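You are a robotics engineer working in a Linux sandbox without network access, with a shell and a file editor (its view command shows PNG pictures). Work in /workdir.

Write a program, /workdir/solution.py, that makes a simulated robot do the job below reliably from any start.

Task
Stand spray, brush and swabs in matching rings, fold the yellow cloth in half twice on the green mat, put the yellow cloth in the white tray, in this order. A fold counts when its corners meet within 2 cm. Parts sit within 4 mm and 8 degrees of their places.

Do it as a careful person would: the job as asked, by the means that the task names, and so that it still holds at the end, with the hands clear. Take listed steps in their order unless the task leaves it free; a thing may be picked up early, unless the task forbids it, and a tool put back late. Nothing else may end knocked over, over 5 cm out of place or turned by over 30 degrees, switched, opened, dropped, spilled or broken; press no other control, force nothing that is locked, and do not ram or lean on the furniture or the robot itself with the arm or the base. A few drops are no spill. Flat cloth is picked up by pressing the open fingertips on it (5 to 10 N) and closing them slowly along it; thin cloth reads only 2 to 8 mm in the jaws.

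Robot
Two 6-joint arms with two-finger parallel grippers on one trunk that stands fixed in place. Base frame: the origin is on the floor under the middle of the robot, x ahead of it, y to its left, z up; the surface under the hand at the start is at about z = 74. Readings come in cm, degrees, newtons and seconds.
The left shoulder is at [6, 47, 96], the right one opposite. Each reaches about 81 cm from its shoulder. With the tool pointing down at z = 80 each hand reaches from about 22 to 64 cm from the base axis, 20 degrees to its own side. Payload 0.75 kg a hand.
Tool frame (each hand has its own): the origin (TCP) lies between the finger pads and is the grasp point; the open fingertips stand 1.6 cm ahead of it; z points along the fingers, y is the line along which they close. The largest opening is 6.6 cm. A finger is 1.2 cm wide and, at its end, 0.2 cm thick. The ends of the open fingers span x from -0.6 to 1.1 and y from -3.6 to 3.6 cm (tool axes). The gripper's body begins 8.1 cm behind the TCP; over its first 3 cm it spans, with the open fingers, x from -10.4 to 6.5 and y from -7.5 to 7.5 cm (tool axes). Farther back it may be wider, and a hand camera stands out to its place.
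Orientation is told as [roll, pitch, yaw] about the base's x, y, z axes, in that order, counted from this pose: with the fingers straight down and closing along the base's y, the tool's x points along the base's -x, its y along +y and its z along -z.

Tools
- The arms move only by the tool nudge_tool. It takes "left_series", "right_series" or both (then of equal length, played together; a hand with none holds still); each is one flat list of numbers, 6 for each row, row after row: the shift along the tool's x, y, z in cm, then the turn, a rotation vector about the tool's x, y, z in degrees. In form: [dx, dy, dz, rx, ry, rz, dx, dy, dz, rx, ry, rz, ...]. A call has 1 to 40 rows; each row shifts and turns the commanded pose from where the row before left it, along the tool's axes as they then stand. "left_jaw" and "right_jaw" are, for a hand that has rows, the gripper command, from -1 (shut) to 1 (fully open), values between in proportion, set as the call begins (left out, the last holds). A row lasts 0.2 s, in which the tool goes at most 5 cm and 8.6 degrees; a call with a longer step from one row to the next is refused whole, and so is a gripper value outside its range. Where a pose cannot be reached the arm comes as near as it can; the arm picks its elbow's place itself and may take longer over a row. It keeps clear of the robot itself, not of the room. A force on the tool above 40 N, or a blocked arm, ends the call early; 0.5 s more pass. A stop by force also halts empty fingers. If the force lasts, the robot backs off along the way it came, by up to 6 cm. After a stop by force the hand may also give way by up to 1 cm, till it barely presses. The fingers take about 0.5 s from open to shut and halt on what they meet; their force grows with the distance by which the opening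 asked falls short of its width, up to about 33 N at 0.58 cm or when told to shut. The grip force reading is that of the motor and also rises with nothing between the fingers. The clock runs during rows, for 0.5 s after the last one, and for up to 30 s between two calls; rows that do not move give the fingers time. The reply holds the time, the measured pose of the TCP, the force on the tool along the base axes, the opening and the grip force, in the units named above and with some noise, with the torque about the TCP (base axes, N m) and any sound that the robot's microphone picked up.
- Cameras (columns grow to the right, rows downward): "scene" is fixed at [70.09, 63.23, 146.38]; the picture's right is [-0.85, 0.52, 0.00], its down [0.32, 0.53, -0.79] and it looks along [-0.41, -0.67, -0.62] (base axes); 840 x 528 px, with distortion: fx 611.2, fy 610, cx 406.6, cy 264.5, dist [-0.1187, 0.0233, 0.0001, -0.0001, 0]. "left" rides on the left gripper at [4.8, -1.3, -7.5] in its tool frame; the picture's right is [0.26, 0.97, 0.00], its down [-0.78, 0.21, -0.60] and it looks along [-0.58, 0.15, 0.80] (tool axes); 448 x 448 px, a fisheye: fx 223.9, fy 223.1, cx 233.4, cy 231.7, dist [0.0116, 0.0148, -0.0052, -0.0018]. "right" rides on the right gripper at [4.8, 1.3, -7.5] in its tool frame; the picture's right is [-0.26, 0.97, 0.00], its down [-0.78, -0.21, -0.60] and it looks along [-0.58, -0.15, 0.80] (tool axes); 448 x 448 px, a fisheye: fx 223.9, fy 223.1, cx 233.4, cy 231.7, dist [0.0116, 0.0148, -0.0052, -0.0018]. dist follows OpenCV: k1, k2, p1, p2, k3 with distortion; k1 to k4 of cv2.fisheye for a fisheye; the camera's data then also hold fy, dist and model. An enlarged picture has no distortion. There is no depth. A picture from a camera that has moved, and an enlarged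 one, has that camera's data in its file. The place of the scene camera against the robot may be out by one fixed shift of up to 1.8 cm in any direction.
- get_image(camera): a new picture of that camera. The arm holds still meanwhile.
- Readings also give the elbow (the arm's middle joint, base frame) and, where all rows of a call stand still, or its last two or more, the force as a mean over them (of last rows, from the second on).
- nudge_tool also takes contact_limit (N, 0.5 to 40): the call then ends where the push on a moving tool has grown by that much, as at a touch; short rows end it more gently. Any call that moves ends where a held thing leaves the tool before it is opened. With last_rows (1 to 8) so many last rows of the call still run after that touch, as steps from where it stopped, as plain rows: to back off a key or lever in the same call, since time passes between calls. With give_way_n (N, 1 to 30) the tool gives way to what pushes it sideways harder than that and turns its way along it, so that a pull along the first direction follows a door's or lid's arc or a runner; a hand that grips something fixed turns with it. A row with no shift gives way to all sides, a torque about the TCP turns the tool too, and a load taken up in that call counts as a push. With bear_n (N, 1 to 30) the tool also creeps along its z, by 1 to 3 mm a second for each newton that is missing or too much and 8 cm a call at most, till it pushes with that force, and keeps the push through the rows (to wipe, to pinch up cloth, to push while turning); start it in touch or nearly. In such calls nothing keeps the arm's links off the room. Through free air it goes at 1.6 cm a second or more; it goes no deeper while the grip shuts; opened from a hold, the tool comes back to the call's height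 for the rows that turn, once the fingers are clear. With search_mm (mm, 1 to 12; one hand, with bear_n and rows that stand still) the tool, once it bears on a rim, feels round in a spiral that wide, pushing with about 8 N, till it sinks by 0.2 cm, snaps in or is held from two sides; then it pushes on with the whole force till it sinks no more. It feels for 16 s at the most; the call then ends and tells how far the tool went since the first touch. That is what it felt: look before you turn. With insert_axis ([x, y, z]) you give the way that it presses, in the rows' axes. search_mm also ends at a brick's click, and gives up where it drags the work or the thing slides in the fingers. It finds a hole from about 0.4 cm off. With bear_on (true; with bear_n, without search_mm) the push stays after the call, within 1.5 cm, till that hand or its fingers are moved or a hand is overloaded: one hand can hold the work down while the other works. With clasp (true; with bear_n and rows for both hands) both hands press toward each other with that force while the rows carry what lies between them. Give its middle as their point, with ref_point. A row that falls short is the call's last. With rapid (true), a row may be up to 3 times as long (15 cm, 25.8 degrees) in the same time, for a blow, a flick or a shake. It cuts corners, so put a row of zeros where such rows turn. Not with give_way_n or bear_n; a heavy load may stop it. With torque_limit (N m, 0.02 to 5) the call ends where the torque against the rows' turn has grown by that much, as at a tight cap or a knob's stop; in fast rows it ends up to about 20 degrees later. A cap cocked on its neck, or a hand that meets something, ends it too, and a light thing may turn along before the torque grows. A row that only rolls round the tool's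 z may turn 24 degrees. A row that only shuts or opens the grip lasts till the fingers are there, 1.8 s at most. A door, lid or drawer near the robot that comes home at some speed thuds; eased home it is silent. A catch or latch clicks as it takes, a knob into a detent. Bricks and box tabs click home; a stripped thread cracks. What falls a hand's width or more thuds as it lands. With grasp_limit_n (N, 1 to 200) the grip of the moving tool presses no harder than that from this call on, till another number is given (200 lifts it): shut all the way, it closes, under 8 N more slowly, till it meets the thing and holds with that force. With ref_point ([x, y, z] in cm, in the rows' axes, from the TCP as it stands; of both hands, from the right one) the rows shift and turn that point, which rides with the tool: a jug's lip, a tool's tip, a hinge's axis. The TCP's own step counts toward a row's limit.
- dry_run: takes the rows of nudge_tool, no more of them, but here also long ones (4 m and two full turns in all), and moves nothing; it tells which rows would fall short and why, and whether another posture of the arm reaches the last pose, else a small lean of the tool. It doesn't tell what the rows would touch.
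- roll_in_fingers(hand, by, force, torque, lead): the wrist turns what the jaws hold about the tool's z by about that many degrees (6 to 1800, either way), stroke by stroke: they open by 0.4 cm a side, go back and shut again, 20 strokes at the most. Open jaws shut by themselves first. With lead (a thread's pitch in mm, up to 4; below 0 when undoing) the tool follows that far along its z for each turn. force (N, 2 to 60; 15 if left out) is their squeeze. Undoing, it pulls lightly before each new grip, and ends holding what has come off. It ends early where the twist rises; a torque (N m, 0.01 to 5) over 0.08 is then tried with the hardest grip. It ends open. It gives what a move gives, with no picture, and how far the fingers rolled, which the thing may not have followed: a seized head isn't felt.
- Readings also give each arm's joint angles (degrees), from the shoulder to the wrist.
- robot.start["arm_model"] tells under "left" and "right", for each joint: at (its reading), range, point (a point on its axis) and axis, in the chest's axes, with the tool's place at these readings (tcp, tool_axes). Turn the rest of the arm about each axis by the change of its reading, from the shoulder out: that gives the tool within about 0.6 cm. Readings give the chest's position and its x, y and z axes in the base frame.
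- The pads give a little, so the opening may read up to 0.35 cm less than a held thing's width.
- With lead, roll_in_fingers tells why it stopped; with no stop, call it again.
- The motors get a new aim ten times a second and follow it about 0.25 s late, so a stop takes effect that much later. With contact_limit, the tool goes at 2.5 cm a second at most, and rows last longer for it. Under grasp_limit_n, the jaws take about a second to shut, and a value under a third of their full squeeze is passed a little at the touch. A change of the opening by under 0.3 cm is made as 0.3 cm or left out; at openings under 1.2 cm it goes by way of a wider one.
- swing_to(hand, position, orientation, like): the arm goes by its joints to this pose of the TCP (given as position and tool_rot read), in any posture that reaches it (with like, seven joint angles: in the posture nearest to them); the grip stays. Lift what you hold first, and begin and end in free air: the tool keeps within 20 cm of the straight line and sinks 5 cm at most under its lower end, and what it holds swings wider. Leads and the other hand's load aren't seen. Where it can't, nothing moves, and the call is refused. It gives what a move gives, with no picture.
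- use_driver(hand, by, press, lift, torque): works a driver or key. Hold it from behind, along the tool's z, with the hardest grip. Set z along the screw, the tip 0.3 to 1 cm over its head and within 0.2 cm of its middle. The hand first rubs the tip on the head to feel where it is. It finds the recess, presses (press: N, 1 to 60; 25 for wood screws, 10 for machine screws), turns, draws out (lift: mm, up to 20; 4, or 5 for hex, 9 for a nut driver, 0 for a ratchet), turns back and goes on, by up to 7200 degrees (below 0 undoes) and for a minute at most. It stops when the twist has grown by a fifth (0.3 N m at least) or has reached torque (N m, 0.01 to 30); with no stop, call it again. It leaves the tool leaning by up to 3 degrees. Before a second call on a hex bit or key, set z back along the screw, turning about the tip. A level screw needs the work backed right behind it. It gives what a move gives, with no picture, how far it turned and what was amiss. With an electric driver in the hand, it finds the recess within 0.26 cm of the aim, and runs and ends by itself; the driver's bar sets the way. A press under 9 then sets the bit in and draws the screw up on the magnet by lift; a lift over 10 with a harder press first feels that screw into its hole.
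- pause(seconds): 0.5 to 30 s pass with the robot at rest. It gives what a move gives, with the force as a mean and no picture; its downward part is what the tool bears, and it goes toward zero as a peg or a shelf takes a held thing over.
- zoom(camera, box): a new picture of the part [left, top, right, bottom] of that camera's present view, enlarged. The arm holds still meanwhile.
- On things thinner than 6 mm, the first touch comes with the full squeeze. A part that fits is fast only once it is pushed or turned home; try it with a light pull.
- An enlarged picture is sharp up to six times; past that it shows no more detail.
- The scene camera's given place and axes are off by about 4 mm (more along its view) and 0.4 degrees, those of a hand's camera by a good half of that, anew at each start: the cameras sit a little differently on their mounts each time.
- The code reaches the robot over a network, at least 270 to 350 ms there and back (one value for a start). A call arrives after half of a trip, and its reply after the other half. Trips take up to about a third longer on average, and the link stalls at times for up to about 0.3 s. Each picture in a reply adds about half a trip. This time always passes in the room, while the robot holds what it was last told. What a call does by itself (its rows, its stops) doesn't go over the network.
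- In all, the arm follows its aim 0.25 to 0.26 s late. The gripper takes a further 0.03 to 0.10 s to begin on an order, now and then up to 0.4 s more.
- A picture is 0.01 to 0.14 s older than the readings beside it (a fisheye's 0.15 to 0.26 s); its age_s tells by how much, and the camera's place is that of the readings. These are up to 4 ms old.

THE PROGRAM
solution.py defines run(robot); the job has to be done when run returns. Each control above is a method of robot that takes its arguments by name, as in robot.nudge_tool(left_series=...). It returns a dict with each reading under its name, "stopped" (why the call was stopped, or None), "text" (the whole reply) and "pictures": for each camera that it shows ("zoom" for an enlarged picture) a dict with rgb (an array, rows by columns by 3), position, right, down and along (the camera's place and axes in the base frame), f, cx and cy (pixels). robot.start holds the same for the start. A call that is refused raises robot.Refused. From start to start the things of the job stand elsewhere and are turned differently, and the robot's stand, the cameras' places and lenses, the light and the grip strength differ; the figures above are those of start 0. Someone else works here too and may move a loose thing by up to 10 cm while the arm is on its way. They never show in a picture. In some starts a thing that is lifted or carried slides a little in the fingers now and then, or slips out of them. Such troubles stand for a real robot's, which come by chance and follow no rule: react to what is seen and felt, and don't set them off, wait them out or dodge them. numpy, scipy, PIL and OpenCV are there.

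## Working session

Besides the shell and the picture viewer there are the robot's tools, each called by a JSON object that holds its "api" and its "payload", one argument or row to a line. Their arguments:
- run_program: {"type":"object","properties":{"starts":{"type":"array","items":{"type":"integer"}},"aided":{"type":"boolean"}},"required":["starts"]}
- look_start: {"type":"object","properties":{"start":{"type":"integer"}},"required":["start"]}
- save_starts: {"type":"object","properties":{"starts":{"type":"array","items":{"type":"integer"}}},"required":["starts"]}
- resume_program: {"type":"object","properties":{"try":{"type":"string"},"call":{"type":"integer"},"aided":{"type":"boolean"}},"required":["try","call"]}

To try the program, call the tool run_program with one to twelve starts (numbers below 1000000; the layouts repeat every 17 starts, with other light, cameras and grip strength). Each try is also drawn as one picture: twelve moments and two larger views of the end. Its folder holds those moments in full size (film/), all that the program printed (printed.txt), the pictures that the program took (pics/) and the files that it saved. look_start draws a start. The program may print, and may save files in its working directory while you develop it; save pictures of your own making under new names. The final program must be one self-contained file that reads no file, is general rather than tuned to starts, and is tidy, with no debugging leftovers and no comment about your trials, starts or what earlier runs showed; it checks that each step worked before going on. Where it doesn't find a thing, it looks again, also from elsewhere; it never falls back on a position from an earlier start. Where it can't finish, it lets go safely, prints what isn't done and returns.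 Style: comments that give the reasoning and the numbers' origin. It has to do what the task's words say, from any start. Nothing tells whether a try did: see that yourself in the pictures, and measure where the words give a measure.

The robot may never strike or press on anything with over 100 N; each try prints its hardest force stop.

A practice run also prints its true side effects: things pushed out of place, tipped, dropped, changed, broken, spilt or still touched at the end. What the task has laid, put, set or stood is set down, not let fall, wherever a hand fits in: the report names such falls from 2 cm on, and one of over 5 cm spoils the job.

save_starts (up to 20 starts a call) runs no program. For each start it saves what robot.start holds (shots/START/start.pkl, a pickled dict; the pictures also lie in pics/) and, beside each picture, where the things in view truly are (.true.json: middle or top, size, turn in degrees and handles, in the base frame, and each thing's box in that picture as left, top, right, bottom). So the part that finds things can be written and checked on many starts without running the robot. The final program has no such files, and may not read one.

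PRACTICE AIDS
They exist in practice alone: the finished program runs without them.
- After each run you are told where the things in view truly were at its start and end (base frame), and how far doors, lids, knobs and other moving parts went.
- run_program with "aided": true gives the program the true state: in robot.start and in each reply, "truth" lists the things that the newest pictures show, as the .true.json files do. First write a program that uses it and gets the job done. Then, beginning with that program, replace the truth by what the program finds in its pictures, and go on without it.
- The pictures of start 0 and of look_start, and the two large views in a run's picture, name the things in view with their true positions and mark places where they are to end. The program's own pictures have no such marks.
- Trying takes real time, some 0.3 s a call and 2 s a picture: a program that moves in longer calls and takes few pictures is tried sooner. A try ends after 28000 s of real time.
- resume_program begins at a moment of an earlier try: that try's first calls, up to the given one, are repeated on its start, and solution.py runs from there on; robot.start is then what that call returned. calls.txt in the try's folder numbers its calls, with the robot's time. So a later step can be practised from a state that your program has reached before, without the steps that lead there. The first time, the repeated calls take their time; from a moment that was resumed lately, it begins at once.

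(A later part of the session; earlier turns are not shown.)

```bash
cd /workdir; tail -n 15 runs/051_start1054/out.txt; wc -l src/*.py
```

```text
#3 t=3 locate left [-0.65  0.68 -0.25] [ 3.   -0.55 -3.18] 288
#4 t=3 locate right [-0.67  0.15 -0.09] [-0.83  0.13  0.79] 307
#4 t=3 mat [46.93  8.07 74.2 ] 0.0 [ 0.01  0.26 -0.25] [-0.01 -0.26 -0.09]
#5 t=3 tray marks 0 0 0 0.0
#7 t=8 locate right [-0.06  0.07 -0.02] [0.19 0.5  0.54] 99
#8 t=8 tray marks 25 25 54 0.8271148702397262
#8 t=8 tray True [ 51.65 -25.11] 0.3 0.78 hand -0.15 [-0.2 -0.5] ([41.8, -25.0, 75.7], 0)
#10 t=12 locate left [ 0.07  0.02 -0.01] [-0.05  0.25  0.15] 279
#11 t=12 locate right [-0.02 -0.1   0.08] [ 0.05 -0.17 -0.52] 196
#12 t=12 SEE 1 [33.23 32.58] [45.03  7.37] 4.9
#12 t=12 LEN [np.float64(32.3), np.float64(32.3)]
#12 t=12   slack left 0.8
#12 t=12   slack right 0.8
#12 t=12 Error Traceback (most recent call last):   File "solution.py", line 1954, in run     touches = F.nip(sheet)   File "solution.py", line 1614, in nip     views = self.hover(list(map(self.nip_stance, hands, sides, rims)), NIP, 7.0, shut=True)                        ~~~~^^^^^^^^^^^^^^^^^^^^^^^^^^^^^^^^^^^^^^^^^^   File "solution.py", line 1600, in nip_stance     middle = middle + along * V['bias'][hand.side < 0]  # dbg                       ~~~~~~^~~~~~~~~~~~~~~~~~~~~~~~~~ ValueError: operands could not be broadcast together with shapes (3,) (0,2)  
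   168 src/a_base.py
   242 src/b_rig.py
   110 src/c_mat.py
   292 src/d_solids.py
    61 src/dbg.py
   143 src/e_bench.py
   244 src/f_items.py
   293 src/g_cloth.py
   385 src/h_fold.py
   191 src/x_all.py
    25 src/x_nip.py
    35 src/x_shear.py
   156 src/x_swing.py
    13 src/z_cloth.py
    12 src/z_items.py
    30 src/z_main.py
  2400 total
```

```bash
cd /workdir/src; cat h_fold.py
```

```text
def CORNERS(rig, look=True):  # dbg
    if look and LOG.truth: rig.look()  # dbg
    return np.array(TRUE('yellow cloth')) if LOG.truth else np.zeros((4, 3))  # dbg
def STACK(rig, tag, a, look=True):  # dbg
    k = CORNERS(rig, look)[[0, 3, 2, 1]]; d = (k - k[0]) @ np.array([a, np.cross(a, UP), UP]).T  # dbg
    P(tag, 'a', d[1:, 0].round(1), 'b', d[1:, 1].round(1), 'z', d[2:, 2].round(1), 'max %.1f' % max(length(p - q) for p in k for q in k), 'c0', k[0]); return d  # dbg
# ---------------------------------------------------------------- folding the cloth and putting it away

HALF_CLOTH = 16.15   # the cloth is 32.3 cm square
MEET = 2.0           # the task's measure for the corners of a fold
NIP = 3.75           # fingers this far apart raise one ridge; from farther apart it may rise beside their middle
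# The inner layer takes the shorter way round the second crease, so it ends 1.1 to 1.4 cm beyond the outer one
# (measured). The four corners lie closest if the first fold's top layer is laid a little to the left, and the
# second fold's top corner stops short of it.
LEAD, SHORT = 0.35, 0.95
SIDES = [[0, 3], [1, 2]]   # the corners of the left and the right edge
SWING_END = MAT_TOP + 3.3   # the tips' height at the end of the second fold: over the ridge that the first nip left


class Folder(Fingers):
    def see(self, layers):
        """The cloth's outline, from both hands' cameras and the scene camera, nearer or higher if need be."""
        bench, rig = self.bench, self.rig
        for ahead, height in ((-5 if layers > 1 else -11, 20), (-14, 28), (2, 24)):
            bench.travel({hand: hand.within_reach((bench.mat.middle + [ahead, 15 * hand.side, height], tool_axes(0)))
                          for hand in rig.hands}, jaws={hand: 0 for hand in rig.hands}, step=4.0)
            views = [bench.locate(hand) for hand in rig.hands] + [rig.look()]
            outline = cloth_outline(views, bench.mat, MAT_TOP + layers * LAYER)
            if outline is not None:
                LOG.keep('see', *views); P('SEE', layers, Sheet(outline).size, Sheet(outline).middle[:2], round(bearing(Sheet(outline).away), 1))  # dbg
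                return Sheet(outline), views
        raise Trouble("the yellow cloth was not found")

    def watch(self, hand, corner, side):
        """Post a hand's camera over a far corner and a little outside it, from where the layers' edges show."""
        self.bench.travel({hand: hand.within_reach((corner + [5, 6 * side, 16], tool_axes(0)))},
                          jaws={hand: 0}, step=4.0)
        return self.bench.locate(hand)

    # ---- The first fold. The far corners lie at the end of the arms' reach, so the cloth is taken by its
    # middle line instead: it hangs in two equal halves, and is laid down toward the robot.

    def nip_stance(self, hand, corners, rim):
        """The stance across the middle of a side edge, as near to that edge as the things in the tray allow."""
        along = unit(corners[1] - corners[0])
        out, middle = np.cross(UP, along) * hand.side, corners.mean(0)
        middle = middle + along * V['bias'][hand.side < 0]  # dbg
        for inset in np.arange(V['inset'], 5, 0.3):
            spot = middle + out * ((rim - middle) @ out - inset) - along * NIP / 2
            t = Touch(hand, at_height(spot, MAT_TOP + LAYER), along, -90 * hand.side)
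            room = clearance(t.pose(t.middle(NIP), t.axes), NIP, self.bench.obstacles())
            if room > 1.3:
                break
        P('  stance', hand.name, round(inset, 1), round(room, 1), t.lean)  # dbg
        return t

    def nip(self, sheet):
        """Nip the cloth at its side edges. Returns the touches; None if it doesn't lie where it was seen."""
        hands, sides = self.rig.hands, sheet.corners[SIDES]
        rims = [sheet.rim(side.mean(0), sheet.left * hand.side) for hand, side in zip(hands, sides)]
        views = self.hover(list(map(self.nip_stance, hands, sides, rims)), NIP, 7.0, shut=True)
        touches = []
        for hand, side, rim, view in zip(hands, SIDES, rims, views):
            corners = [outermost(view, sheet.corners[k], sum(sheet.normals[k]), 2.0) for k in side]
            LOG.keep('hover1_' + hand.name, view)  # dbg
            rim = rim_in(view, rim, sheet.left * hand.side, 1.5)
            if rim is None or corners[0] is None or corners[1] is None:
                P('UNSEEN', hand.name, rim, corners)  # dbg
                return None
            touches.append(self.nip_stance(hand, np.array(corners) - tips_error(view, hand.pose), rim))
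        self.press(touches, NIP, V['force'])   # the task's 5 to 10 N
        self.gather(touches, V['force'])
        self.lift(touches, 3.5)
        P('NIP', [t.hand.opening for t in touches])  # dbg
        return touches

    def is_centred(self, t):
        """Whether the cloth reaches equally far to both sides of a nip; a ridge beside the middle makes 3 cm odds."""
        view, inward = self.bench.locate(t.hand), -np.cross(UP, t.out) * t.hand.side
        ends = [rim_in(view, at_height(t.point, MAT_TOP + LAYER) + inward * 2 + way * 12.5, way, 4.5)
                for way in (t.out, -t.out)]
        t.odds = None if ends[0] is None or ends[1] is None else round((sum(ends) - 2 * t.point) @ t.out, 1)  # dbg
        LOG.keep('nipped_' + t.hand.name, view, point=t.point); P('ODDS', t.hand.name, t.odds)  # dbg
        return all(end is not None for end in ends) and abs((sum(ends) - 2 * t.point) @ t.out) < 1.5

    def smooth(self, sheet):
        """Draw out a side edge that has a ridge in it, toward the mat's middle. Tells whether there was one."""
        way, strokes = sheet.away * np.sign((self.bench.mat.middle - sheet.middle) @ sheet.away), {}
        for hand, side in zip(self.rig.hands, sheet.corners[SIDES]):
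            slack = 2 * HALF_CLOTH - length(side[1] - side[0])
            P('  slack', hand.name, round(slack, 1))  # dbg
            if slack > 1.0:   # the outline rounds the corners off, so a smooth edge seems up to 0.7 cm short
                out = sheet.left * hand.side
                strokes[hand] = sheet.rim(side.mean(0) + way * 6.5, out) - out * 2, way * slack
        if strokes:
            self.drag(strokes, MAT_TOP + LAYER)
        return bool(strokes)

    def take_by_the_middle(self):
        for attempt in range(10):
            sheet, _ = self.see(1)
            if attempt % 3 < 2 and self.smooth(sheet):   # an edge that stays short must not stop the work
                continue
            touches = self.nip(sheet)
            if touches is None:
                continue
            if all(t.holds and self.is_centred(t) for t in touches):
                return touches
            self.shift(touches, -UP * 2.5)
            self.let_go(touches)
        raise Trouble("the cloth could not be picked up by its middle")

    def first_fold(self):
        mat = self.bench.mat
        touches = self.take_by_the_middle()
        away, left = heading(mat.yaw), heading(mat.yaw + 90)
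        start = {t: t.point for t in touches}
        middle, span = sum(start.values()) / 2, level(start[touches[0]] - start[touches[1]])
        yaw = wrap(bearing(left) - bearing(span))
        # The spine goes 4.3 cm within the mat's near edge, and as far to the right as the mat allows, where
        # the right hand can follow all of it in the second fold.
        laid = mat.middle - away * 16.5 - left * np.clip(mat.middle[1] - 1, 0, 3) + UP * 0.6
        # Each half hangs 13.7 cm below the tips. Setting out 5 cm beyond that draws both halves out straight.
        hung = laid + away * (13.7 + 5.0) + UP * (13.7 + 2)

        def lifted(t, share):
            return at_height(start[t], start[t][2] + share * (hung - start[t])[2]), t.axes

        def carried(t, share):
            rotation = turn(UP * yaw * share)
            point = middle + (hung - middle) * share + rotation @ span * t.hand.side / 2
            return at_height(point, hung[2]), rotation @ t.axes

        def lowered(t, share):
            point = hung + level(laid - hung) * share + UP * (laid - hung)[2] * share ** 1.4
            return point + left * length(span) / 2 * t.hand.side, turn(UP * yaw) @ t.axes

        self.follow(touches, lifted, np.linspace(0.2, 1, 5))
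        self.follow(touches, carried, np.linspace(0.2, 1, 5), 1.5)
        self.follow(touches, lowered, np.linspace(0, 1, 13)[1:])
        P('LAID', [t.hand.opening for t in touches])  # dbg
        self.let_go(touches)

    def lips(self, sheet, hand, wide):
        """The top corner at a hand's end of the first fold, and the spine there. None if the corner doesn't show.

        Also returns how far that corner lies within the outline's side, and how far beyond the bottom layer.
        """
        out, away, corner = sheet.left * hand.side, sheet.away, sheet.corners[3 if hand.side > 0 else 2]
        close = self.rig.enlarge(hand, self.watch(hand, corner, hand.side), [corner - out - away], 6)
        top = top_corner(close, corner, out, away)
        LOG.image(close.rgb, 'lip'); LOG.keep('lip_' + hand.name, close, corner=corner, out=out, away=away)  # dbg
        if top is None:
            P('  lips', hand.name, None)  # dbg
            return None

        def rim(view, point, way):
            seen = rim_in(view, sheet.rim(point, way), way, 1.5)
            return sheet.rim(point, way) if seen is None else seen

        within, short = ((rim(close, top - other * 2, way) - top) @ way for way, other in ((out, away), (away, out)))
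        # A top layer that is too long hides the bottom one, but it makes the fold wider by half of its excess.
        lip, spine = (rim(wide, corner - out * 3.5 - away * 8, way) for way in (away, -away))
        excess = 2 * ((lip - spine) @ away - HALF_CLOTH - 0.1)   # the crease bulges by 0.1 cm
        c = CORNERS(self.rig); k = 3 if hand.side > 0 else 2; P('  lips', hand.name, (np.array([sheet.left, sheet.away]) @ (c[k] - c[3 - k])).round(1), np.round([within, short, excess, 2 * ((top - spine) @ away - HALF_CLOTH)], 1))  # dbg
        return top, spine, within, -short if short > 0.45 else excess * (excess > 1.0)

    def square_up(self):
        """Check the first fold, and slide its top layer to rights. Returns the cloth as it then lies."""
        for rounds_left in range(7, -1, -1):
            sheet, views = self.see(2)
            ends = [self.lips(sheet, hand, view) for hand, view in zip(self.rig.hands, views)]
            if None in ends:
                continue
            tops, spines, within, beyond = zip(*ends)
            # The cloth is no true square: folded straight, its top layer lies about 0.75 cm to the right.
            miss = LEAD - (within[1] - within[0])
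            good = max(np.abs(beyond)) < 0.8 and abs(miss) < 0.65
            if good or (rounds_left < 3 and max(np.hypot(beyond, miss)) < 1.5):
                return sheet
            # The cloth buckles ahead of a finger, so it is always drawn from the side that it is to go to.
            if max(beyond) > 0:
                # Too far back does no harm: a layer that falls short can be drawn exactly to its place.
                strokes = {hand: (spine + sheet.away * (excess + 4), -sheet.away * (excess + 1))
                           for hand, spine, excess in zip(self.rig.hands, spines, beyond) if excess > 0}
            else:
                # Drawn sideways, the layer also turns, so that its leading corner loses a third of the way.
                turned = miss - 0.5 * (beyond[0] - beyond[1])
                strokes = {hand: (top - (sheet.left * hand.side + sheet.away) * 3,
                                  sheet.left * miss * 1.15 + sheet.away * (max(turned * hand.side, 0) / 3 - excess))
                           for hand, top, excess in zip(self.rig.hands, tops, beyond)}
            P('DRAG1', *[h.name[0] + str((np.array([sheet.left, sheet.away]) @ s[1]).round(1)) for h, s in strokes.items()])  # dbg
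            self.drag(strokes, MAT_TOP + 2 * LAYER)
        raise Trouble("the corners of the first fold don't meet")

    # ---- The second fold. The right hand takes the right end of the spine, where it gets both layers. It
    # turns that corner over along a diagonal, and then swings it round to the left end of the spine, so that
    # the crease rolls on to the middle line and the free corners follow, drawn out flat.

    def pinch(self, hand, find_rim, rim, out, depth, layers, roll, force):
        """Pinch all layers at a folded edge: one fingertip pins them, the other sweeps in over the mat.

        Returns the touch; None if the edge isn't where it was seen, or wasn't caught.
        """
        z = MAT_TOP + layers * LAYER * 0.8
        opening = (depth + 1.2) / np.cos(np.radians(roll))   # the outer tip lands 1.2 cm beside the cloth
        t = Touch(hand, at_height(rim - out * depth, z), out, 0, roll)
        view, = self.hover([t], opening)
        seen = find_rim(view)
        LOG.keep('hover_' + hand.name, view); P('  rim', None if seen is None else (seen - rim)[:2])  # dbg
        if seen is None:
            return None
        t.spot = at_height(seen - out * depth, z)
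        self.press([t], opening, force)
        self.sweep([t], opening, force)
        self.lift([t], 1.0)
        P('PINCHED', t.lean, hand.opening, 'd %.1f' % ((seen - t.spot) @ out))  # dbg
        return t if t.holds else None

    def second_fold(self):
        rig = self.rig
        for _ in range(4):
            sheet = self.square_up()
            a, b = sheet.left, sheet.away
            spine = sheet.rim(sheet.middle, -b)
            left_end, right_end = (spine + a * ((sheet.rim(spine + b * 4, way) - spine) @ a) for way in (a, -a))
            out = -unit(a + b)

            def corner(view):
                """Where the two edges cross, less the 0.5 cm by which the cloth is rounded off there."""
                side, near = rim_in(view, right_end + b * 3.5, -a, 1.5), rim_in(view, right_end + a * 3.5, -b, 1.5)
                return None if side is None or near is None else side + b * ((near - side) @ b) - out * 0.5

            whole = self.watch(rig.left, sheet.corners[3], 1)
            bottom = outermost(rig.enlarge(rig.left, whole, [sheet.corners[3]], 6), sheet.corners[3], a + b, 2.0)
            c0 = CORNERS(rig)  # dbg
            t = None if bottom is None else self.pinch(rig.right, corner, right_end - out * 0.5, out, *V['p2'])
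            c = CORNERS(rig) - c0; P('SHEAR', V['p2'], (np.array([a, b]) @ c[1]).round(1), (np.array([a, b]) @ c[2]).round(1), (np.array([a, b]) @ (c0[2] - c0[1])).round(1))  # dbg
            if t:
                break
        else:
            raise Trouble("the cloth could not be gripped for the second fold")

        axes = self.swing(t, level(left_end + right_end) / 2, a, b)
        for _ in range(7):
            top, outer = self.stack_corner(rig.left, whole, bottom - a, a, b)
            if top is None:
                break
            short, beyond = (bottom - top) @ a - SHORT, (top - bottom) @ b
            if (outer - bottom) @ a > 0.25:   # the inner layer already peeps out over the bottom one
                short = min(short, 0.5 - (outer - bottom) @ a)
            P('  top', np.round([(top - bottom) @ a, beyond, (outer - bottom) @ a], 1))  # dbg
            if short < 0.5 and abs(beyond) < 0.5:
                break
            # The corner goes up to 1.6 times as far as the hand, and cloth can be drawn on but not pushed back.
            # The top half pivots at the crease's far end: what the corner lies too far away, a turn takes back.
            axes = turn(-UP * np.degrees(0.6 * beyond / HALF_CLOTH)) @ axes
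            goal = at_height(t.point + 0.6 * (a * max(short, 0) - (a + b) * beyond), SWING_END)
            rig.move({t.hand: [t.within_reach(goal, axes)]}, step=0.5, hold=1)
        if not t.holds:
            raise Trouble("the cloth slipped out of the fingers in the second fold")
        rig.move({t.hand: [t.within_reach(at_height(t.point, MAT_TOP + 1.8), axes)]}, step=0.5)
        self.let_go([t])
        self.bench.travel({rig.right: self.bench.parked(rig.right)}, step=4.0)
        self.even_up(rig.left, bottom, a, b)

    def stack_corner(self, hand, whole, guess, a, b):
        """The top corner of the twice folded cloth and the corner that lies farthest out along a; or None, None."""
        close = self.rig.enlarge(hand, whole, [guess], 6.5)
        top = top_corner(close, guess, a, b)
        outer = None if top is None else outermost(close, top + a * 1.5, a + b / 2, 4.0)
        LOG.keep('top', close, bottom=guess + a); LOG.image(close.rgb, 'top'); STACK(self.rig, 'TOP', a)  # dbg
        return (None, None) if outer is None else (top, outer)

    def even_up(self, hand, corner, a, b):
        """Check that the four corners meet, and draw the top one out if it falls short of the others."""
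        apart = np.inf
        for attempt in range(4):
            whole = self.watch(hand, corner + (a + b) * (attempt if apart == np.inf else 0), 1)
            top, outer = self.stack_corner(hand, whole, corner - a, a, b)
            if top is None:
                continue
            before, apart = apart, length(outer - top) - 0.15   # an edge's shadow begins that far within it
            P('EVEN', np.round([(outer - top) @ a, (outer - top) @ b], 1))  # dbg
            # Once the crease has no slack left, a stroke takes the lower layers along, and does no good.
            if apart < MEET - 0.2 or apart > before - 0.4 or attempt == 3:
                break
            self.drag({hand: (top - (a + b) * 3, unit(outer - top) * (apart - 1))}, corner[2] + 2 * LAYER)
        if apart > MEET + 0.2:
            raise Trouble("the four corners of the cloth were not seen to meet")

    def swing(self, t, hinge, a, b):
        """Turn the gripped corner over and swing it round the middle of the spine. Returns the hand's last axes."""
        grip, low, high = level(t.spot), t.point[2], MAT_TOP + 2.3   # the tips keep the pinched corner over the cloth

        def image(angle):
            """The grip mirrored in a crease at an angle to the middle line, with slack at first and a pull at last."""
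            normal = turn(-UP * angle) @ a
            return grip + normal * (2 * (hinge - grip) @ normal + np.interp(angle, [0, 45], [0.8, -1.0]))

        def over(t, x):
            share = (1 - np.cos(np.pi * x)) / 2
            height = low + (high - low) * share + 6 * np.sin(np.pi * x)
            return grip + (image(45) - grip) * share + UP * height, t.rolled(t.roll * (1 - share))

        def swung(t, angle):
            height = high + (SWING_END - high) * smooth_step((20 - angle) / 14)
            return image(angle) + UP * height, turn(UP * (90 - 2 * angle)) @ t.rolled(0)

        # It stops 3 degrees early: cloth can be drawn on to its place, but not pushed back.
        self.follow([t], over, np.linspace(0.05, 1, 20))
        self.follow([t], swung, np.linspace(43, 3, 20))
        return swung(t, 3)[1]

    # ---- Into the tray. A folded cloth that hangs falls open, so it is drawn by its last fold, which holds
    # all four layers: along the mat, over the tray's wall and down into the well.

    def put_in_tray(self):
        bench, rig, hand = self.bench, self.rig, self.rig.right
        # A steep roll gets the outer finger under the stack, so that no layer is drawn in more than the others.
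        # If that catches nothing, the grip goes deeper and flatter.
        for depth, roll, force in ((1.3, 40, 4), (1.6, 30, 5), (2.0, 20, 6), (2.4, 12, 7), (2.9, 10, 7)):
            sheet, _ = self.see(4)
            bench.travel({rig.left: bench.parked(rig.left)}, step=4.0)
            bench.find_tray()
            out, extent = -sheet.left, (sheet.outline - sheet.middle) @ sheet.away
            rim = sheet.rim(sheet.middle + sheet.away * (extent.max() + extent.min()) / 2, out)
            t = self.pinch(hand, lambda view: rim_in(view, rim, out, 2.0), rim, out, depth, 4, roll, force)
            if t is None:
                continue
            STACK(rig, 'GRIPPED', -out)  # dbg
            self.draw_in(t)
            self.let_go([t], 1.6)   # opened wider, the outer finger would push the tray's wall
            a, b = heading(bench.tray.yaw + 90), heading(bench.tray.yaw)
            STACK(rig, 'TRAY', a)  # dbg
            if LOG.truth: P('well', (np.array(LOG.truth['yellow cloth']['centre']) - bench.tray.well)[:2], 'top', LOG.truth['yellow cloth']['top_z'], 'tray moved', (np.array(TRUE('white tray')[0]) - bench.tray.middle)[:2])  # dbg
            if self.lies_in_well():
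                return self.even_up(hand, at_height(bench.tray.well + (a + b) * 8, TRAY_FLOOR + 2 * LAYER), a, b)
        raise Trouble("the folded cloth could not be laid in the tray")

    def draw_in(self, t):
        tray = self.bench.tray
        onward = heading(tray.yaw - 90)
        end = at_height(tray.well + onward * 6.9, TRAY_FLOOR + 1.0)   # half the folded cloth, less what is gripped
        # The cloth trails its grip like a cart whose axle lies 11 cm behind. That point is led along a smooth
        # curve, which ends square to the well; the hand keeps ahead of it along the tangent.
        trail, landing = 11, 5
        first, last = level(t.spot - t.out * trail), level(end - onward * (trail + landing))
        third = length(last - first) / 3
        knots = np.array([first, first + t.out * third, last - onward * third, last])

        def axes(way, share):
            """The roll goes over to -12 degrees, which keeps the outer finger off the tray's far wall."""
            roll = t.roll * (1 - share) + V['roll'] * share
            return (turn(UP * wrap(bearing(way) - bearing(t.out))) @ turn(np.cross(UP, t.out) * roll)
                    @ tool_axes(t.yaw, t.lean * (1 - share)))

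        def drawn(t, x):
            weights = np.array([(1 - x) ** 2, 2 * x * (1 - x), x * x])
            way = unit(weights @ np.diff(knots, axis=0))
            point = weights @ (knots[:3] + x * np.diff(knots, axis=0))
            return at_height(point + way * trail, MAT_TOP + 3 + 4 * smooth_step(x / 0.6)), axes(way, x)

        def landed(t, x):
            return end - onward * landing * (1 - x) + UP * (MAT_TOP + 7 - end[2]) * (1 - x ** 1.4), axes(onward, 1)

        self.follow([t], drawn, np.linspace(0, 1, 21), 1.0)
        self.follow([t], landed, np.linspace(0.2, 1, 5), 1.0)

    def lies_in_well(self):
        """Whether the middle of the well is covered, and no cloth hangs out over its walls."""
        bench, hand, tray = self.bench, self.rig.right, self.bench.tray
        bench.travel({hand: (at_height(tray.well, TABLE + 20), tool_axes(0))}, jaws={hand: 0})
        views = [bench.locate(hand), self.rig.look()]
        grid = table_grid(tray.well, WELL_SIZE / 2 + 3, 0.5)
        off_middle = np.abs((grid - tray.well) @ turn(UP * tray.yaw))[:, :2].max(1)
        shares = []
        for points in (grid[off_middle < 6] + UP, grid[off_middle > WELL_SIZE / 2 + 1.5] + UP * 2):
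            shown = np.array([view.shows(points) for view in views])
            yellow = np.array([is_yellow(view.colours(points)) for view in views])
            shares.append((yellow & shown).any(0).mean())
        P('IN WELL', np.round(shares, 2)); LOG.keep('well', *views, well=tray.well, yaw=tray.yaw)  # dbg
        return shares[0] > 0.8 and shares[1] < 0.03
```

```bash
cd /workdir/src; cat g_cloth.py; cat x_nip.py; cat ../dev/nipres.py
```

```text
# ---------------------------------------------------------------- seeing the cloth

LAYER = 0.2   # the cloth's thickness


def level(vector):
    return at_height(vector, 0)


def is_cloth(view, points):
    """Red against blue tells the cloth (0.28 and more) from mat and tray (under 0.05), also in the shade."""
    red, _, blue = np.moveaxis(view.colours(points), -1, 0)
    return (red - blue) / (red + blue + 20) > 0.13


def cloth_outline(views, mat, z):
    """The outline of what is yellow in some view and green in none; None if the mat has no more than a scrap of it."""
    step, half = 0.2, 36
    grid = table_grid(mat.middle, half, step) + UP * (z - TABLE)
    on_mat, side = mat.holds(grid), round(len(grid) ** 0.5)
    yellow, green = np.zeros((2, len(grid)), bool)
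    for view in views:
        colours, shown = view.colours(grid), view.shows(grid)
        hue, found = hsv(colours)[0], is_yellow(colours) & shown
        if (found & on_mat).any():
            # A colour cast can lift the wooden top beside the table to hue 44, but it stays 10 under the cloth.
            yellow |= found & (hue > min(np.median(hue[found & on_mat]) - 9, 46))
        green |= is_green(colours) & shown
    area = (yellow & ~green).reshape(side, side).astype(np.uint8)
    # The rim of that top may pass for yellow too, but only in strips under 2 cm wide.
    area &= cv2.dilate(cv2.morphologyEx(area, cv2.MORPH_OPEN, np.ones((11, 11))), np.ones((7, 7)))
    area = cv2.morphologyEx(area, cv2.MORPH_OPEN, np.ones((3, 3)))
    LOG.image(np.dstack([area * 255, yellow.reshape(side, side) * np.uint8(255), green.reshape(side, side) * np.uint8(100)]).transpose(1, 0, 2)[::-1, ::-1].copy(), 'map')  # dbg
    patches = cv2.connectedComponents(area)[1]
    sizes = np.bincount(patches.ravel(), on_mat & (area.ravel() > 0)) * step ** 2
    if sizes.max() < 80:
        return None
    patch = (patches == np.argmax(sizes)).astype(np.uint8)
    contour = cv2.findContours(patch, cv2.RETR_EXTERNAL, cv2.CHAIN_APPROX_NONE)[0][0]
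    return grid.reshape(side, side, 3)[contour[:, 0, 1], contour[:, 0, 0]]


class Sheet:
    """The cloth as it lies, open or folded: a four-sided figure.

    Its corners are counted from the near left one: near left, near right, far right, far left.
    """

    def __init__(self, outline):
        self.outline = outline
        yaw = (cv2.minAreaRect(outline[:, :2].astype(np.float32))[2] + 45) % 90 - 45
        self.away, self.left = heading(yaw), heading(yaw + 90)
        self.normals = [(a * self.away, b * self.left) for a, b in ((-1, 1), (-1, -1), (1, -1), (1, 1))]
        self.corners = np.array([outline[np.argmax(outline @ (a + b))] for a, b in self.normals])
        self.middle = self.corners.mean(0)
        self.size = np.array([np.ptp(outline @ self.away), np.ptp(outline @ self.left)])

    def rim(self, point, out):
        """Where the outline is crossed, going out from a point."""
        offsets = self.outline - point
        beside = np.abs(offsets @ np.cross(UP, out))
        return point + out * (offsets @ out)[beside < beside.min() + 0.8].max()


def rim_in(view, guess, out, reach):
    """Where the cloth's outline crosses the line through a guess; None if it doesn't show there."""
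    steps = np.arange(-reach, reach, 0.05)
    lines = guess + np.linspace(-1.5, 1.5, 13)[:, None, None] * np.cross(UP, out) + steps[:, None] * out
    ends = np.argmin(is_cloth(view, lines), 1)
    seen = (ends > 0) & view.shows(lines[np.arange(len(ends)), ends] + 0.2 * out)
    return guess + out * np.median(steps[ends[seen]]) if seen.sum() > 2 else None


def outermost(view, guess, out, reach):
    """The point of the cloth near a guess that lies farthest in a direction; None if its end doesn't show."""
    points = table_grid(guess, reach, 0.05) + UP * (guess[2] - TABLE)
    side = round(len(points) ** 0.5)
    cloth = cv2.morphologyEx(is_cloth(view, points).reshape(side, side).astype(np.uint8), cv2.MORPH_OPEN, np.ones((4, 4)))
    if not cloth.any():
        return None
    # The floor beyond the table's edge is reddish too: only the patch that lies farthest inward is the cloth.
    patches = cv2.connectedComponents(cloth)[1].ravel()
    points = points[patches == patches[np.argmin(np.where(patches, points @ out, np.inf))]]
    point = points[np.argmax(points @ out)]
    return point if np.abs(point - guess).max() < reach - 0.15 and view.shows(point + 0.2 * unit(out)) else None


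def tips_error(view, pose):
    """How far the shut fingertips, dark on the cloth, lie aside from where a hand's camera is told they are."""
    aside, ahead = np.arange(-1, 1.01, 0.02), np.arange(1.6, -0.4, -0.02)
    light = view.colours(pose[0] + np.stack(np.broadcast_arrays(ahead, aside[:, None], TIP), -1) @ pose[1].T).sum(-1)
    free = (light > 0.4 * (light.max() + light.min())).sum(1)
    return pose[1][:, 1] * np.clip(aside[free <= free.min() + 5].mean(), -0.5, 0.5)


def edge_marks(view, guess, out, along):
    """A map round a guess, and on it marks over 0 where an edge that faces `out` runs for 2.5 cm up to the point.

    An edge on the layer under it shows as a thin shadow, 5 % darker or more; the nap varies by 2 %.
    """
    steps = np.arange(-7.5, 5, 0.05)
    grid = guess + steps[:, None, None] * out + steps[:, None] * along
    light = np.log(view.colours(grid)[..., :2].sum(-1) + 20)
    cloth = is_cloth(view, grid) & view.shows(grid) & view.shows(grid + 0.5 * (out + along))
    before, earlier = np.roll(light, 4, 0), np.roll(light, 8, 0)
    fall = np.clip(before - light - np.maximum(earlier - before, 0), -0.03, 0.05) * np.roll(cloth, 4, 0)
    # Lines of 50 steps, at slants of up to 16 degrees.
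    lines = [cv2.line(np.zeros((31, 51), np.float32), (48, 15), (0, 15 + rise), 1) for rise in range(-14, 15)]
    marks = np.max([cv2.filter2D(fall.astype(np.float32), -1, line / line.sum(), anchor=(50, 15)) for line in lines], 0)
    marks[:10] = marks[:, :50] = 0   # here the rolls and the lines leave the map
    return grid, marks - 0.028


def top_corner(view, guess, a, b):
    """The corner of the top layer, where edges that face a and b meet within 5 cm of a guess; or None.

    The top layer hides all that lies within its corner. So it is the innermost of the corners whose two edges
    run on inward past all the others; a lower corner that peeps out at one side has an edge that ends at it.
    """
    grid, side = edge_marks(view, guess, a, b)
    lip = edge_marks(view, guess, b, a)[1].T
    marks = np.minimum(side, lip)
    count, labels = cv2.connectedComponents((marks > 0).astype(np.uint8))
    # A true corner's mark reaches 0.02; specks of the nap stay under 0.004.
    corners = [np.average(np.argwhere(labels == k), 0, marks[labels == k]).round().astype(int)
               for k in range(1, count) if marks[labels == k].max() > 0.005]
    if not corners:
        return None
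    row, column = np.min(corners, 0)
    whole = [(i, j) for i, j in corners if min(side[i - 8:i + 9, column].max(), lip[row, j - 8:j + 9].max()) > 0]
    return grid[tuple(min(whole or corners, key=sum))]


# ---------------------------------------------------------------- touching the cloth

def smooth_step(x):
    x = np.clip(x, 0, 1)
    return x * x * (3 - 2 * x)


class Touch:
    """A hand's stance on the cloth: one fingertip on `spot`, the other toward `out` from it.

    A positive roll lowers the outer fingertip. Of the two yaws that close along `out`, the nearer to `yaw`
    is taken. Both tips must touch, so the tool may lean only in the plane of its pads: by the first of
    `leans`, away from its shoulder, that the arm can take.
    """

    def __init__(self, hand, spot, out, yaw, roll=0.0, leans=range(0, 41, 2)):
        self.hand, self.spot, self.out, self.roll = hand, spot, out, roll
        self.yaw = min((bearing(out) + 90, bearing(out) - 90), key=lambda choice: abs(wrap(choice - yaw)))
        outward = 1 if abs(wrap(self.yaw - bearing(spot - hand.shoulder))) < 90 else -1
        for self.lean in outward * np.r_[leans, leans[0]]:
            self.axes = self.rolled(roll)
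            self.tip = np.array([np.clip(0.06 * self.lean, -0.6, 0.6), 0, TIP])   # leaning, a tip stands on its corner
            # The soft joints make 8 N from a command about 4 cm under the surface, so that must be in reach too.
            if all(hand.reaches(self.pose(spot + UP * height, self.axes)) for height in (-4.5, 5)):
                break

    def rolled(self, roll):
        return turn(np.cross(UP, self.out) * roll) @ tool_axes(self.yaw, self.lean)

    def pose(self, point, axes):
        return point - axes @ self.tip, axes

    def within_reach(self, point, axes):
        return self.hand.within_reach(self.pose(point, axes), self.tip)

    def middle(self, opening):
        """Where the middle between the tips belongs at an opening: the inner one on its spot, neither in the mat."""
        rise, run = opening * np.sin(np.radians(self.roll)), opening * np.cos(np.radians(self.roll))
        return at_height(self.spot + self.out * run / 2, max(self.spot[2], MAT_TOP + rise) - rise / 2)

    @property
    def point(self):
        """The middle between the fingertips."""
        return self.hand.pose[0] + self.hand.pose[1] @ self.tip

    @property
    def holds(self):
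        """Cloth in the jaws reads 0.17 or more, empty jaws read 0."""
        return self.hand.opening > 0.12


def hands_of(touches):
    return [touch.hand for touch in touches]


def jaws_of(touches, opening):
    return {touch.hand: opening for touch in touches}


def bearing_down(touches, force):
    """The options of a call that presses straight down, however the tools lean."""
    return {"bear_n": force, "insert_axis": unit(sum(-UP @ t.hand.pose[1] for t in touches)).round(3).tolist()}


class Fingers:
    """The small movements of which all work on the cloth is made, for one hand or for both at once."""

    def __init__(self, bench):
        self.bench, self.rig = bench, bench.rig

    def hover(self, touches, opening, height=4.5, shut=False):
        """Bring hands over their spots, and let their cameras tell where they truly are."""
        self.bench.travel({t.hand: t.pose(t.middle(opening) + UP * height, t.axes) for t in touches},
                          jaws=jaws_of(touches, 0 if shut else opening))
        return [self.bench.locate(t.hand) for t in touches]

    def press(self, touches, opening, force):
        """Set the fingertips down. Where they stop tells the hand's height better than its camera did."""
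        self.rig.move({t.hand: [t.pose(t.middle(opening) + UP * height, t.axes) for height in (2.5, -0.2)]
                       for t in touches}, step=0.6, pressing=True, jaws=jaws_of(touches, opening))
        self.rig.stay(hands_of(touches), 7, **bearing_down(touches, force))
        for t in touches:
            miss = t.point - t.middle(opening)
            P('  touch', t.hand.name, t.lean, miss, LOG.calls[-1][t.hand.name]['F'])  # dbg
            if abs(miss[2]) < 1.2:   # farther off, it isn't the flat cloth that has stopped them
                t.hand.correct(-UP * (miss[2] + 0.07), np.eye(3))   # the cloth gives a little
            t.spot = t.spot + level(miss)
            t.miss = miss @ t.out  # dbg

    def gather(self, touches, force):
        """Shut slowly while pressing, so that the cloth rises between the fingers."""
        for _ in range(3):   # the call may end early, when the ridge gives way in the jaws
            if not self.rig.stay(hands_of(touches), 14, jaws=jaws_of(touches, 0), grasp_limit_n=7.9,
                                 **bearing_down(touches, force)):
                break
        self.rig.stay(hands_of(touches), 3, jaws=jaws_of(touches, 0), grasp_limit_n=200)

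    def sweep(self, touches, opening, force):
        """Shut by small steps while the hands follow, so that the inner fingers stay put."""
        for step in [*np.arange(opening - 0.7, 1.15, -0.7), 0]:   # the gripper takes no finer steps under 1.2
            self.rig.push({t.hand: at_height(t.middle(step) - t.point, (t.middle(step) - t.middle(opening))[2])
                           for t in touches}, 2, jaws=jaws_of(touches, step), grasp_limit_n=200,
                          **bearing_down(touches, force))
            opening = step
        self.rig.stay(hands_of(touches), 3, jaws=jaws_of(touches, 0))

    def drag(self, strokes, z):
        """Slide the top layer with shut fingers, by a (spot, shift) for each hand; the layers under it stay."""
        touches = []
        for hand, (spot, shift) in strokes.items():
            spot, radial = at_height(spot, z), bearing(spot - hand.shoulder)
            for lean in range(0, 41, 5):
                t = Touch(hand, spot, heading(radial + 90), radial, leans=range(lean, 45, 2))
                if min(clearance(t.pose(p, t.axes), 0, self.bench.obstacles()) for p in (spot, spot + shift)) > 2:
                    break
            touches.append(t)
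        self.hover(touches, 0)
        self.press(touches, 0, 4)
        goals = {t: t.point + strokes[t.hand][1] for t in touches}
        for _ in range(3):   # friction keeps a hand up to 0.5 cm behind its command
            rest = {t.hand: level(goal - t.point) for t, goal in goals.items()}
            most = max(rest[hand] @ unit(shift) for hand, (_, shift) in strokes.items())
            if most < 0.15:
                break
            self.rig.push(rest, int(most / 0.5) + 1, **bearing_down(touches, 4))
            P('  dragged', *[(t.point - goals[t])[:2].round(1) for t in touches])  # dbg
        for t in touches:
            t.spot = t.point
        self.lift(touches, 3)

    def lift(self, touches, height):
        """Pressing has crept the command down by an unknown length, so it is taken back until the tips rise."""
        for _ in range(5):
            for t in touches:
                t.hand.goal = t.hand.read
            self.rig.move({t.hand: [raised(t.hand.pose, max(height, 1.0))] for t in touches}, step=1.0)
            touches = [t for t in touches if t.point[2] < t.spot[2] + height / 3]
            if not touches:
                break

    def follow(self, touches, place, shares, step=1.2):
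        """Lead the fingertips along place(touch, share) = (point, axes)."""
        return self.rig.move({t.hand: [t.within_reach(*place(t, share)) for share in shares] for t in touches},
                             step=step, hold=1)

    def shift(self, touches, offset, step=1.0, **options):
        self.rig.move({t.hand: [t.within_reach(t.point + offset, t.hand.pose[1])] for t in touches}, step=step, **options)

    def let_go(self, touches, opening=2.5):
        self.rig.stay(hands_of(touches), 3, jaws=jaws_of(touches, opening))
        self.shift(touches, UP * 6)

    def put_down(self):
        """Lower any cloth that is still in the fingers, and let go of it."""
        touches = [Touch(hand, hand.pose[0], heading(0), 0) for hand in self.rig.hands if 0.12 < hand.opening < 1.0]
        if touches:
            self.shift(touches, UP * min(TRAY_RIM + 0.5 - min(t.point[2] for t in touches), 0))
            self.let_go(touches)


V = dict(bias=(0, 0), inset=1.3, force=8)
def run(robot):
    global NIP
    robot = LOG.wrap(robot)
    rng = np.random.default_rng(START)
    try:
        bench = Bench(robot); bench.survey(); bench.find_tray()
        F = Folder(bench); rig = bench.rig
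        for n in range(5):
            NIP = (3.75, 4.4)[(VAR + n) % 2]
            V['bias'] = rng.uniform(-0.65, 0.55, 2)
            for k in range(3):
                sheet, _ = F.see(1); C0 = CORNERS(rig, False)
                P('LEN', [round(length(C0[s[0]] - C0[s[1]]), 1) for s in SIDES])
                if k == 2 or not F.smooth(sheet): break
            touches = F.nip(sheet)
            if touches is None: P('none'); continue
            for t, side in zip(touches, SIDES):
                F.is_centred(t); C = CORNERS(rig)
                P('RES', n, t.hand.name[0], NIP, round(V['bias'][t.hand.side < 0] + t.miss, 2), 'len %.1f' % length(C0[side[0]] - C0[side[1]]), 'gap', t.hand.opening, 'odds', t.odds, 'drawn', ((C - C0)[side] @ sheet.away).round(1))
            F.shift(touches, -UP * 2.5); F.let_go(touches)
    except Exception as e:
        import traceback; P('Error', traceback.format_exc()[-700:].replace('\n', ' '))
    finally:
        LOG.save()
import glob,re,sys,numpy as np,collections
D=collections.defaultdict(list)
for r in sys.argv[1:]:
  for d in sorted(glob.glob(f'runs/{r}_start*')):
    T=open(d+'/out.txt').read()
    for m in re.finditer(r'RES (\d) (\w) (\S+) (\S+) len (\S+) gap (\S+) odds (\S+) drawn \[([^\]]*)\]',T):
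        dr=np.array(m[8].split(),float)
        D[m[3]].append((float(m[4]),m[2],int(m[1]),float(m[5]),float(m[6]),m[7],round(dr.sum(),1)))
for w in D:
    print('NIP',w,len(D[w]))
    print(' '.join(f"{x[0]}{x[1]}{x[2]}{'' if x[3]>32 else '~'+str(x[3])}:{'EMPTY' if x[4]<0.12 else x[5]+'/'+str(x[6])};" for x in sorted(D[w])))
```

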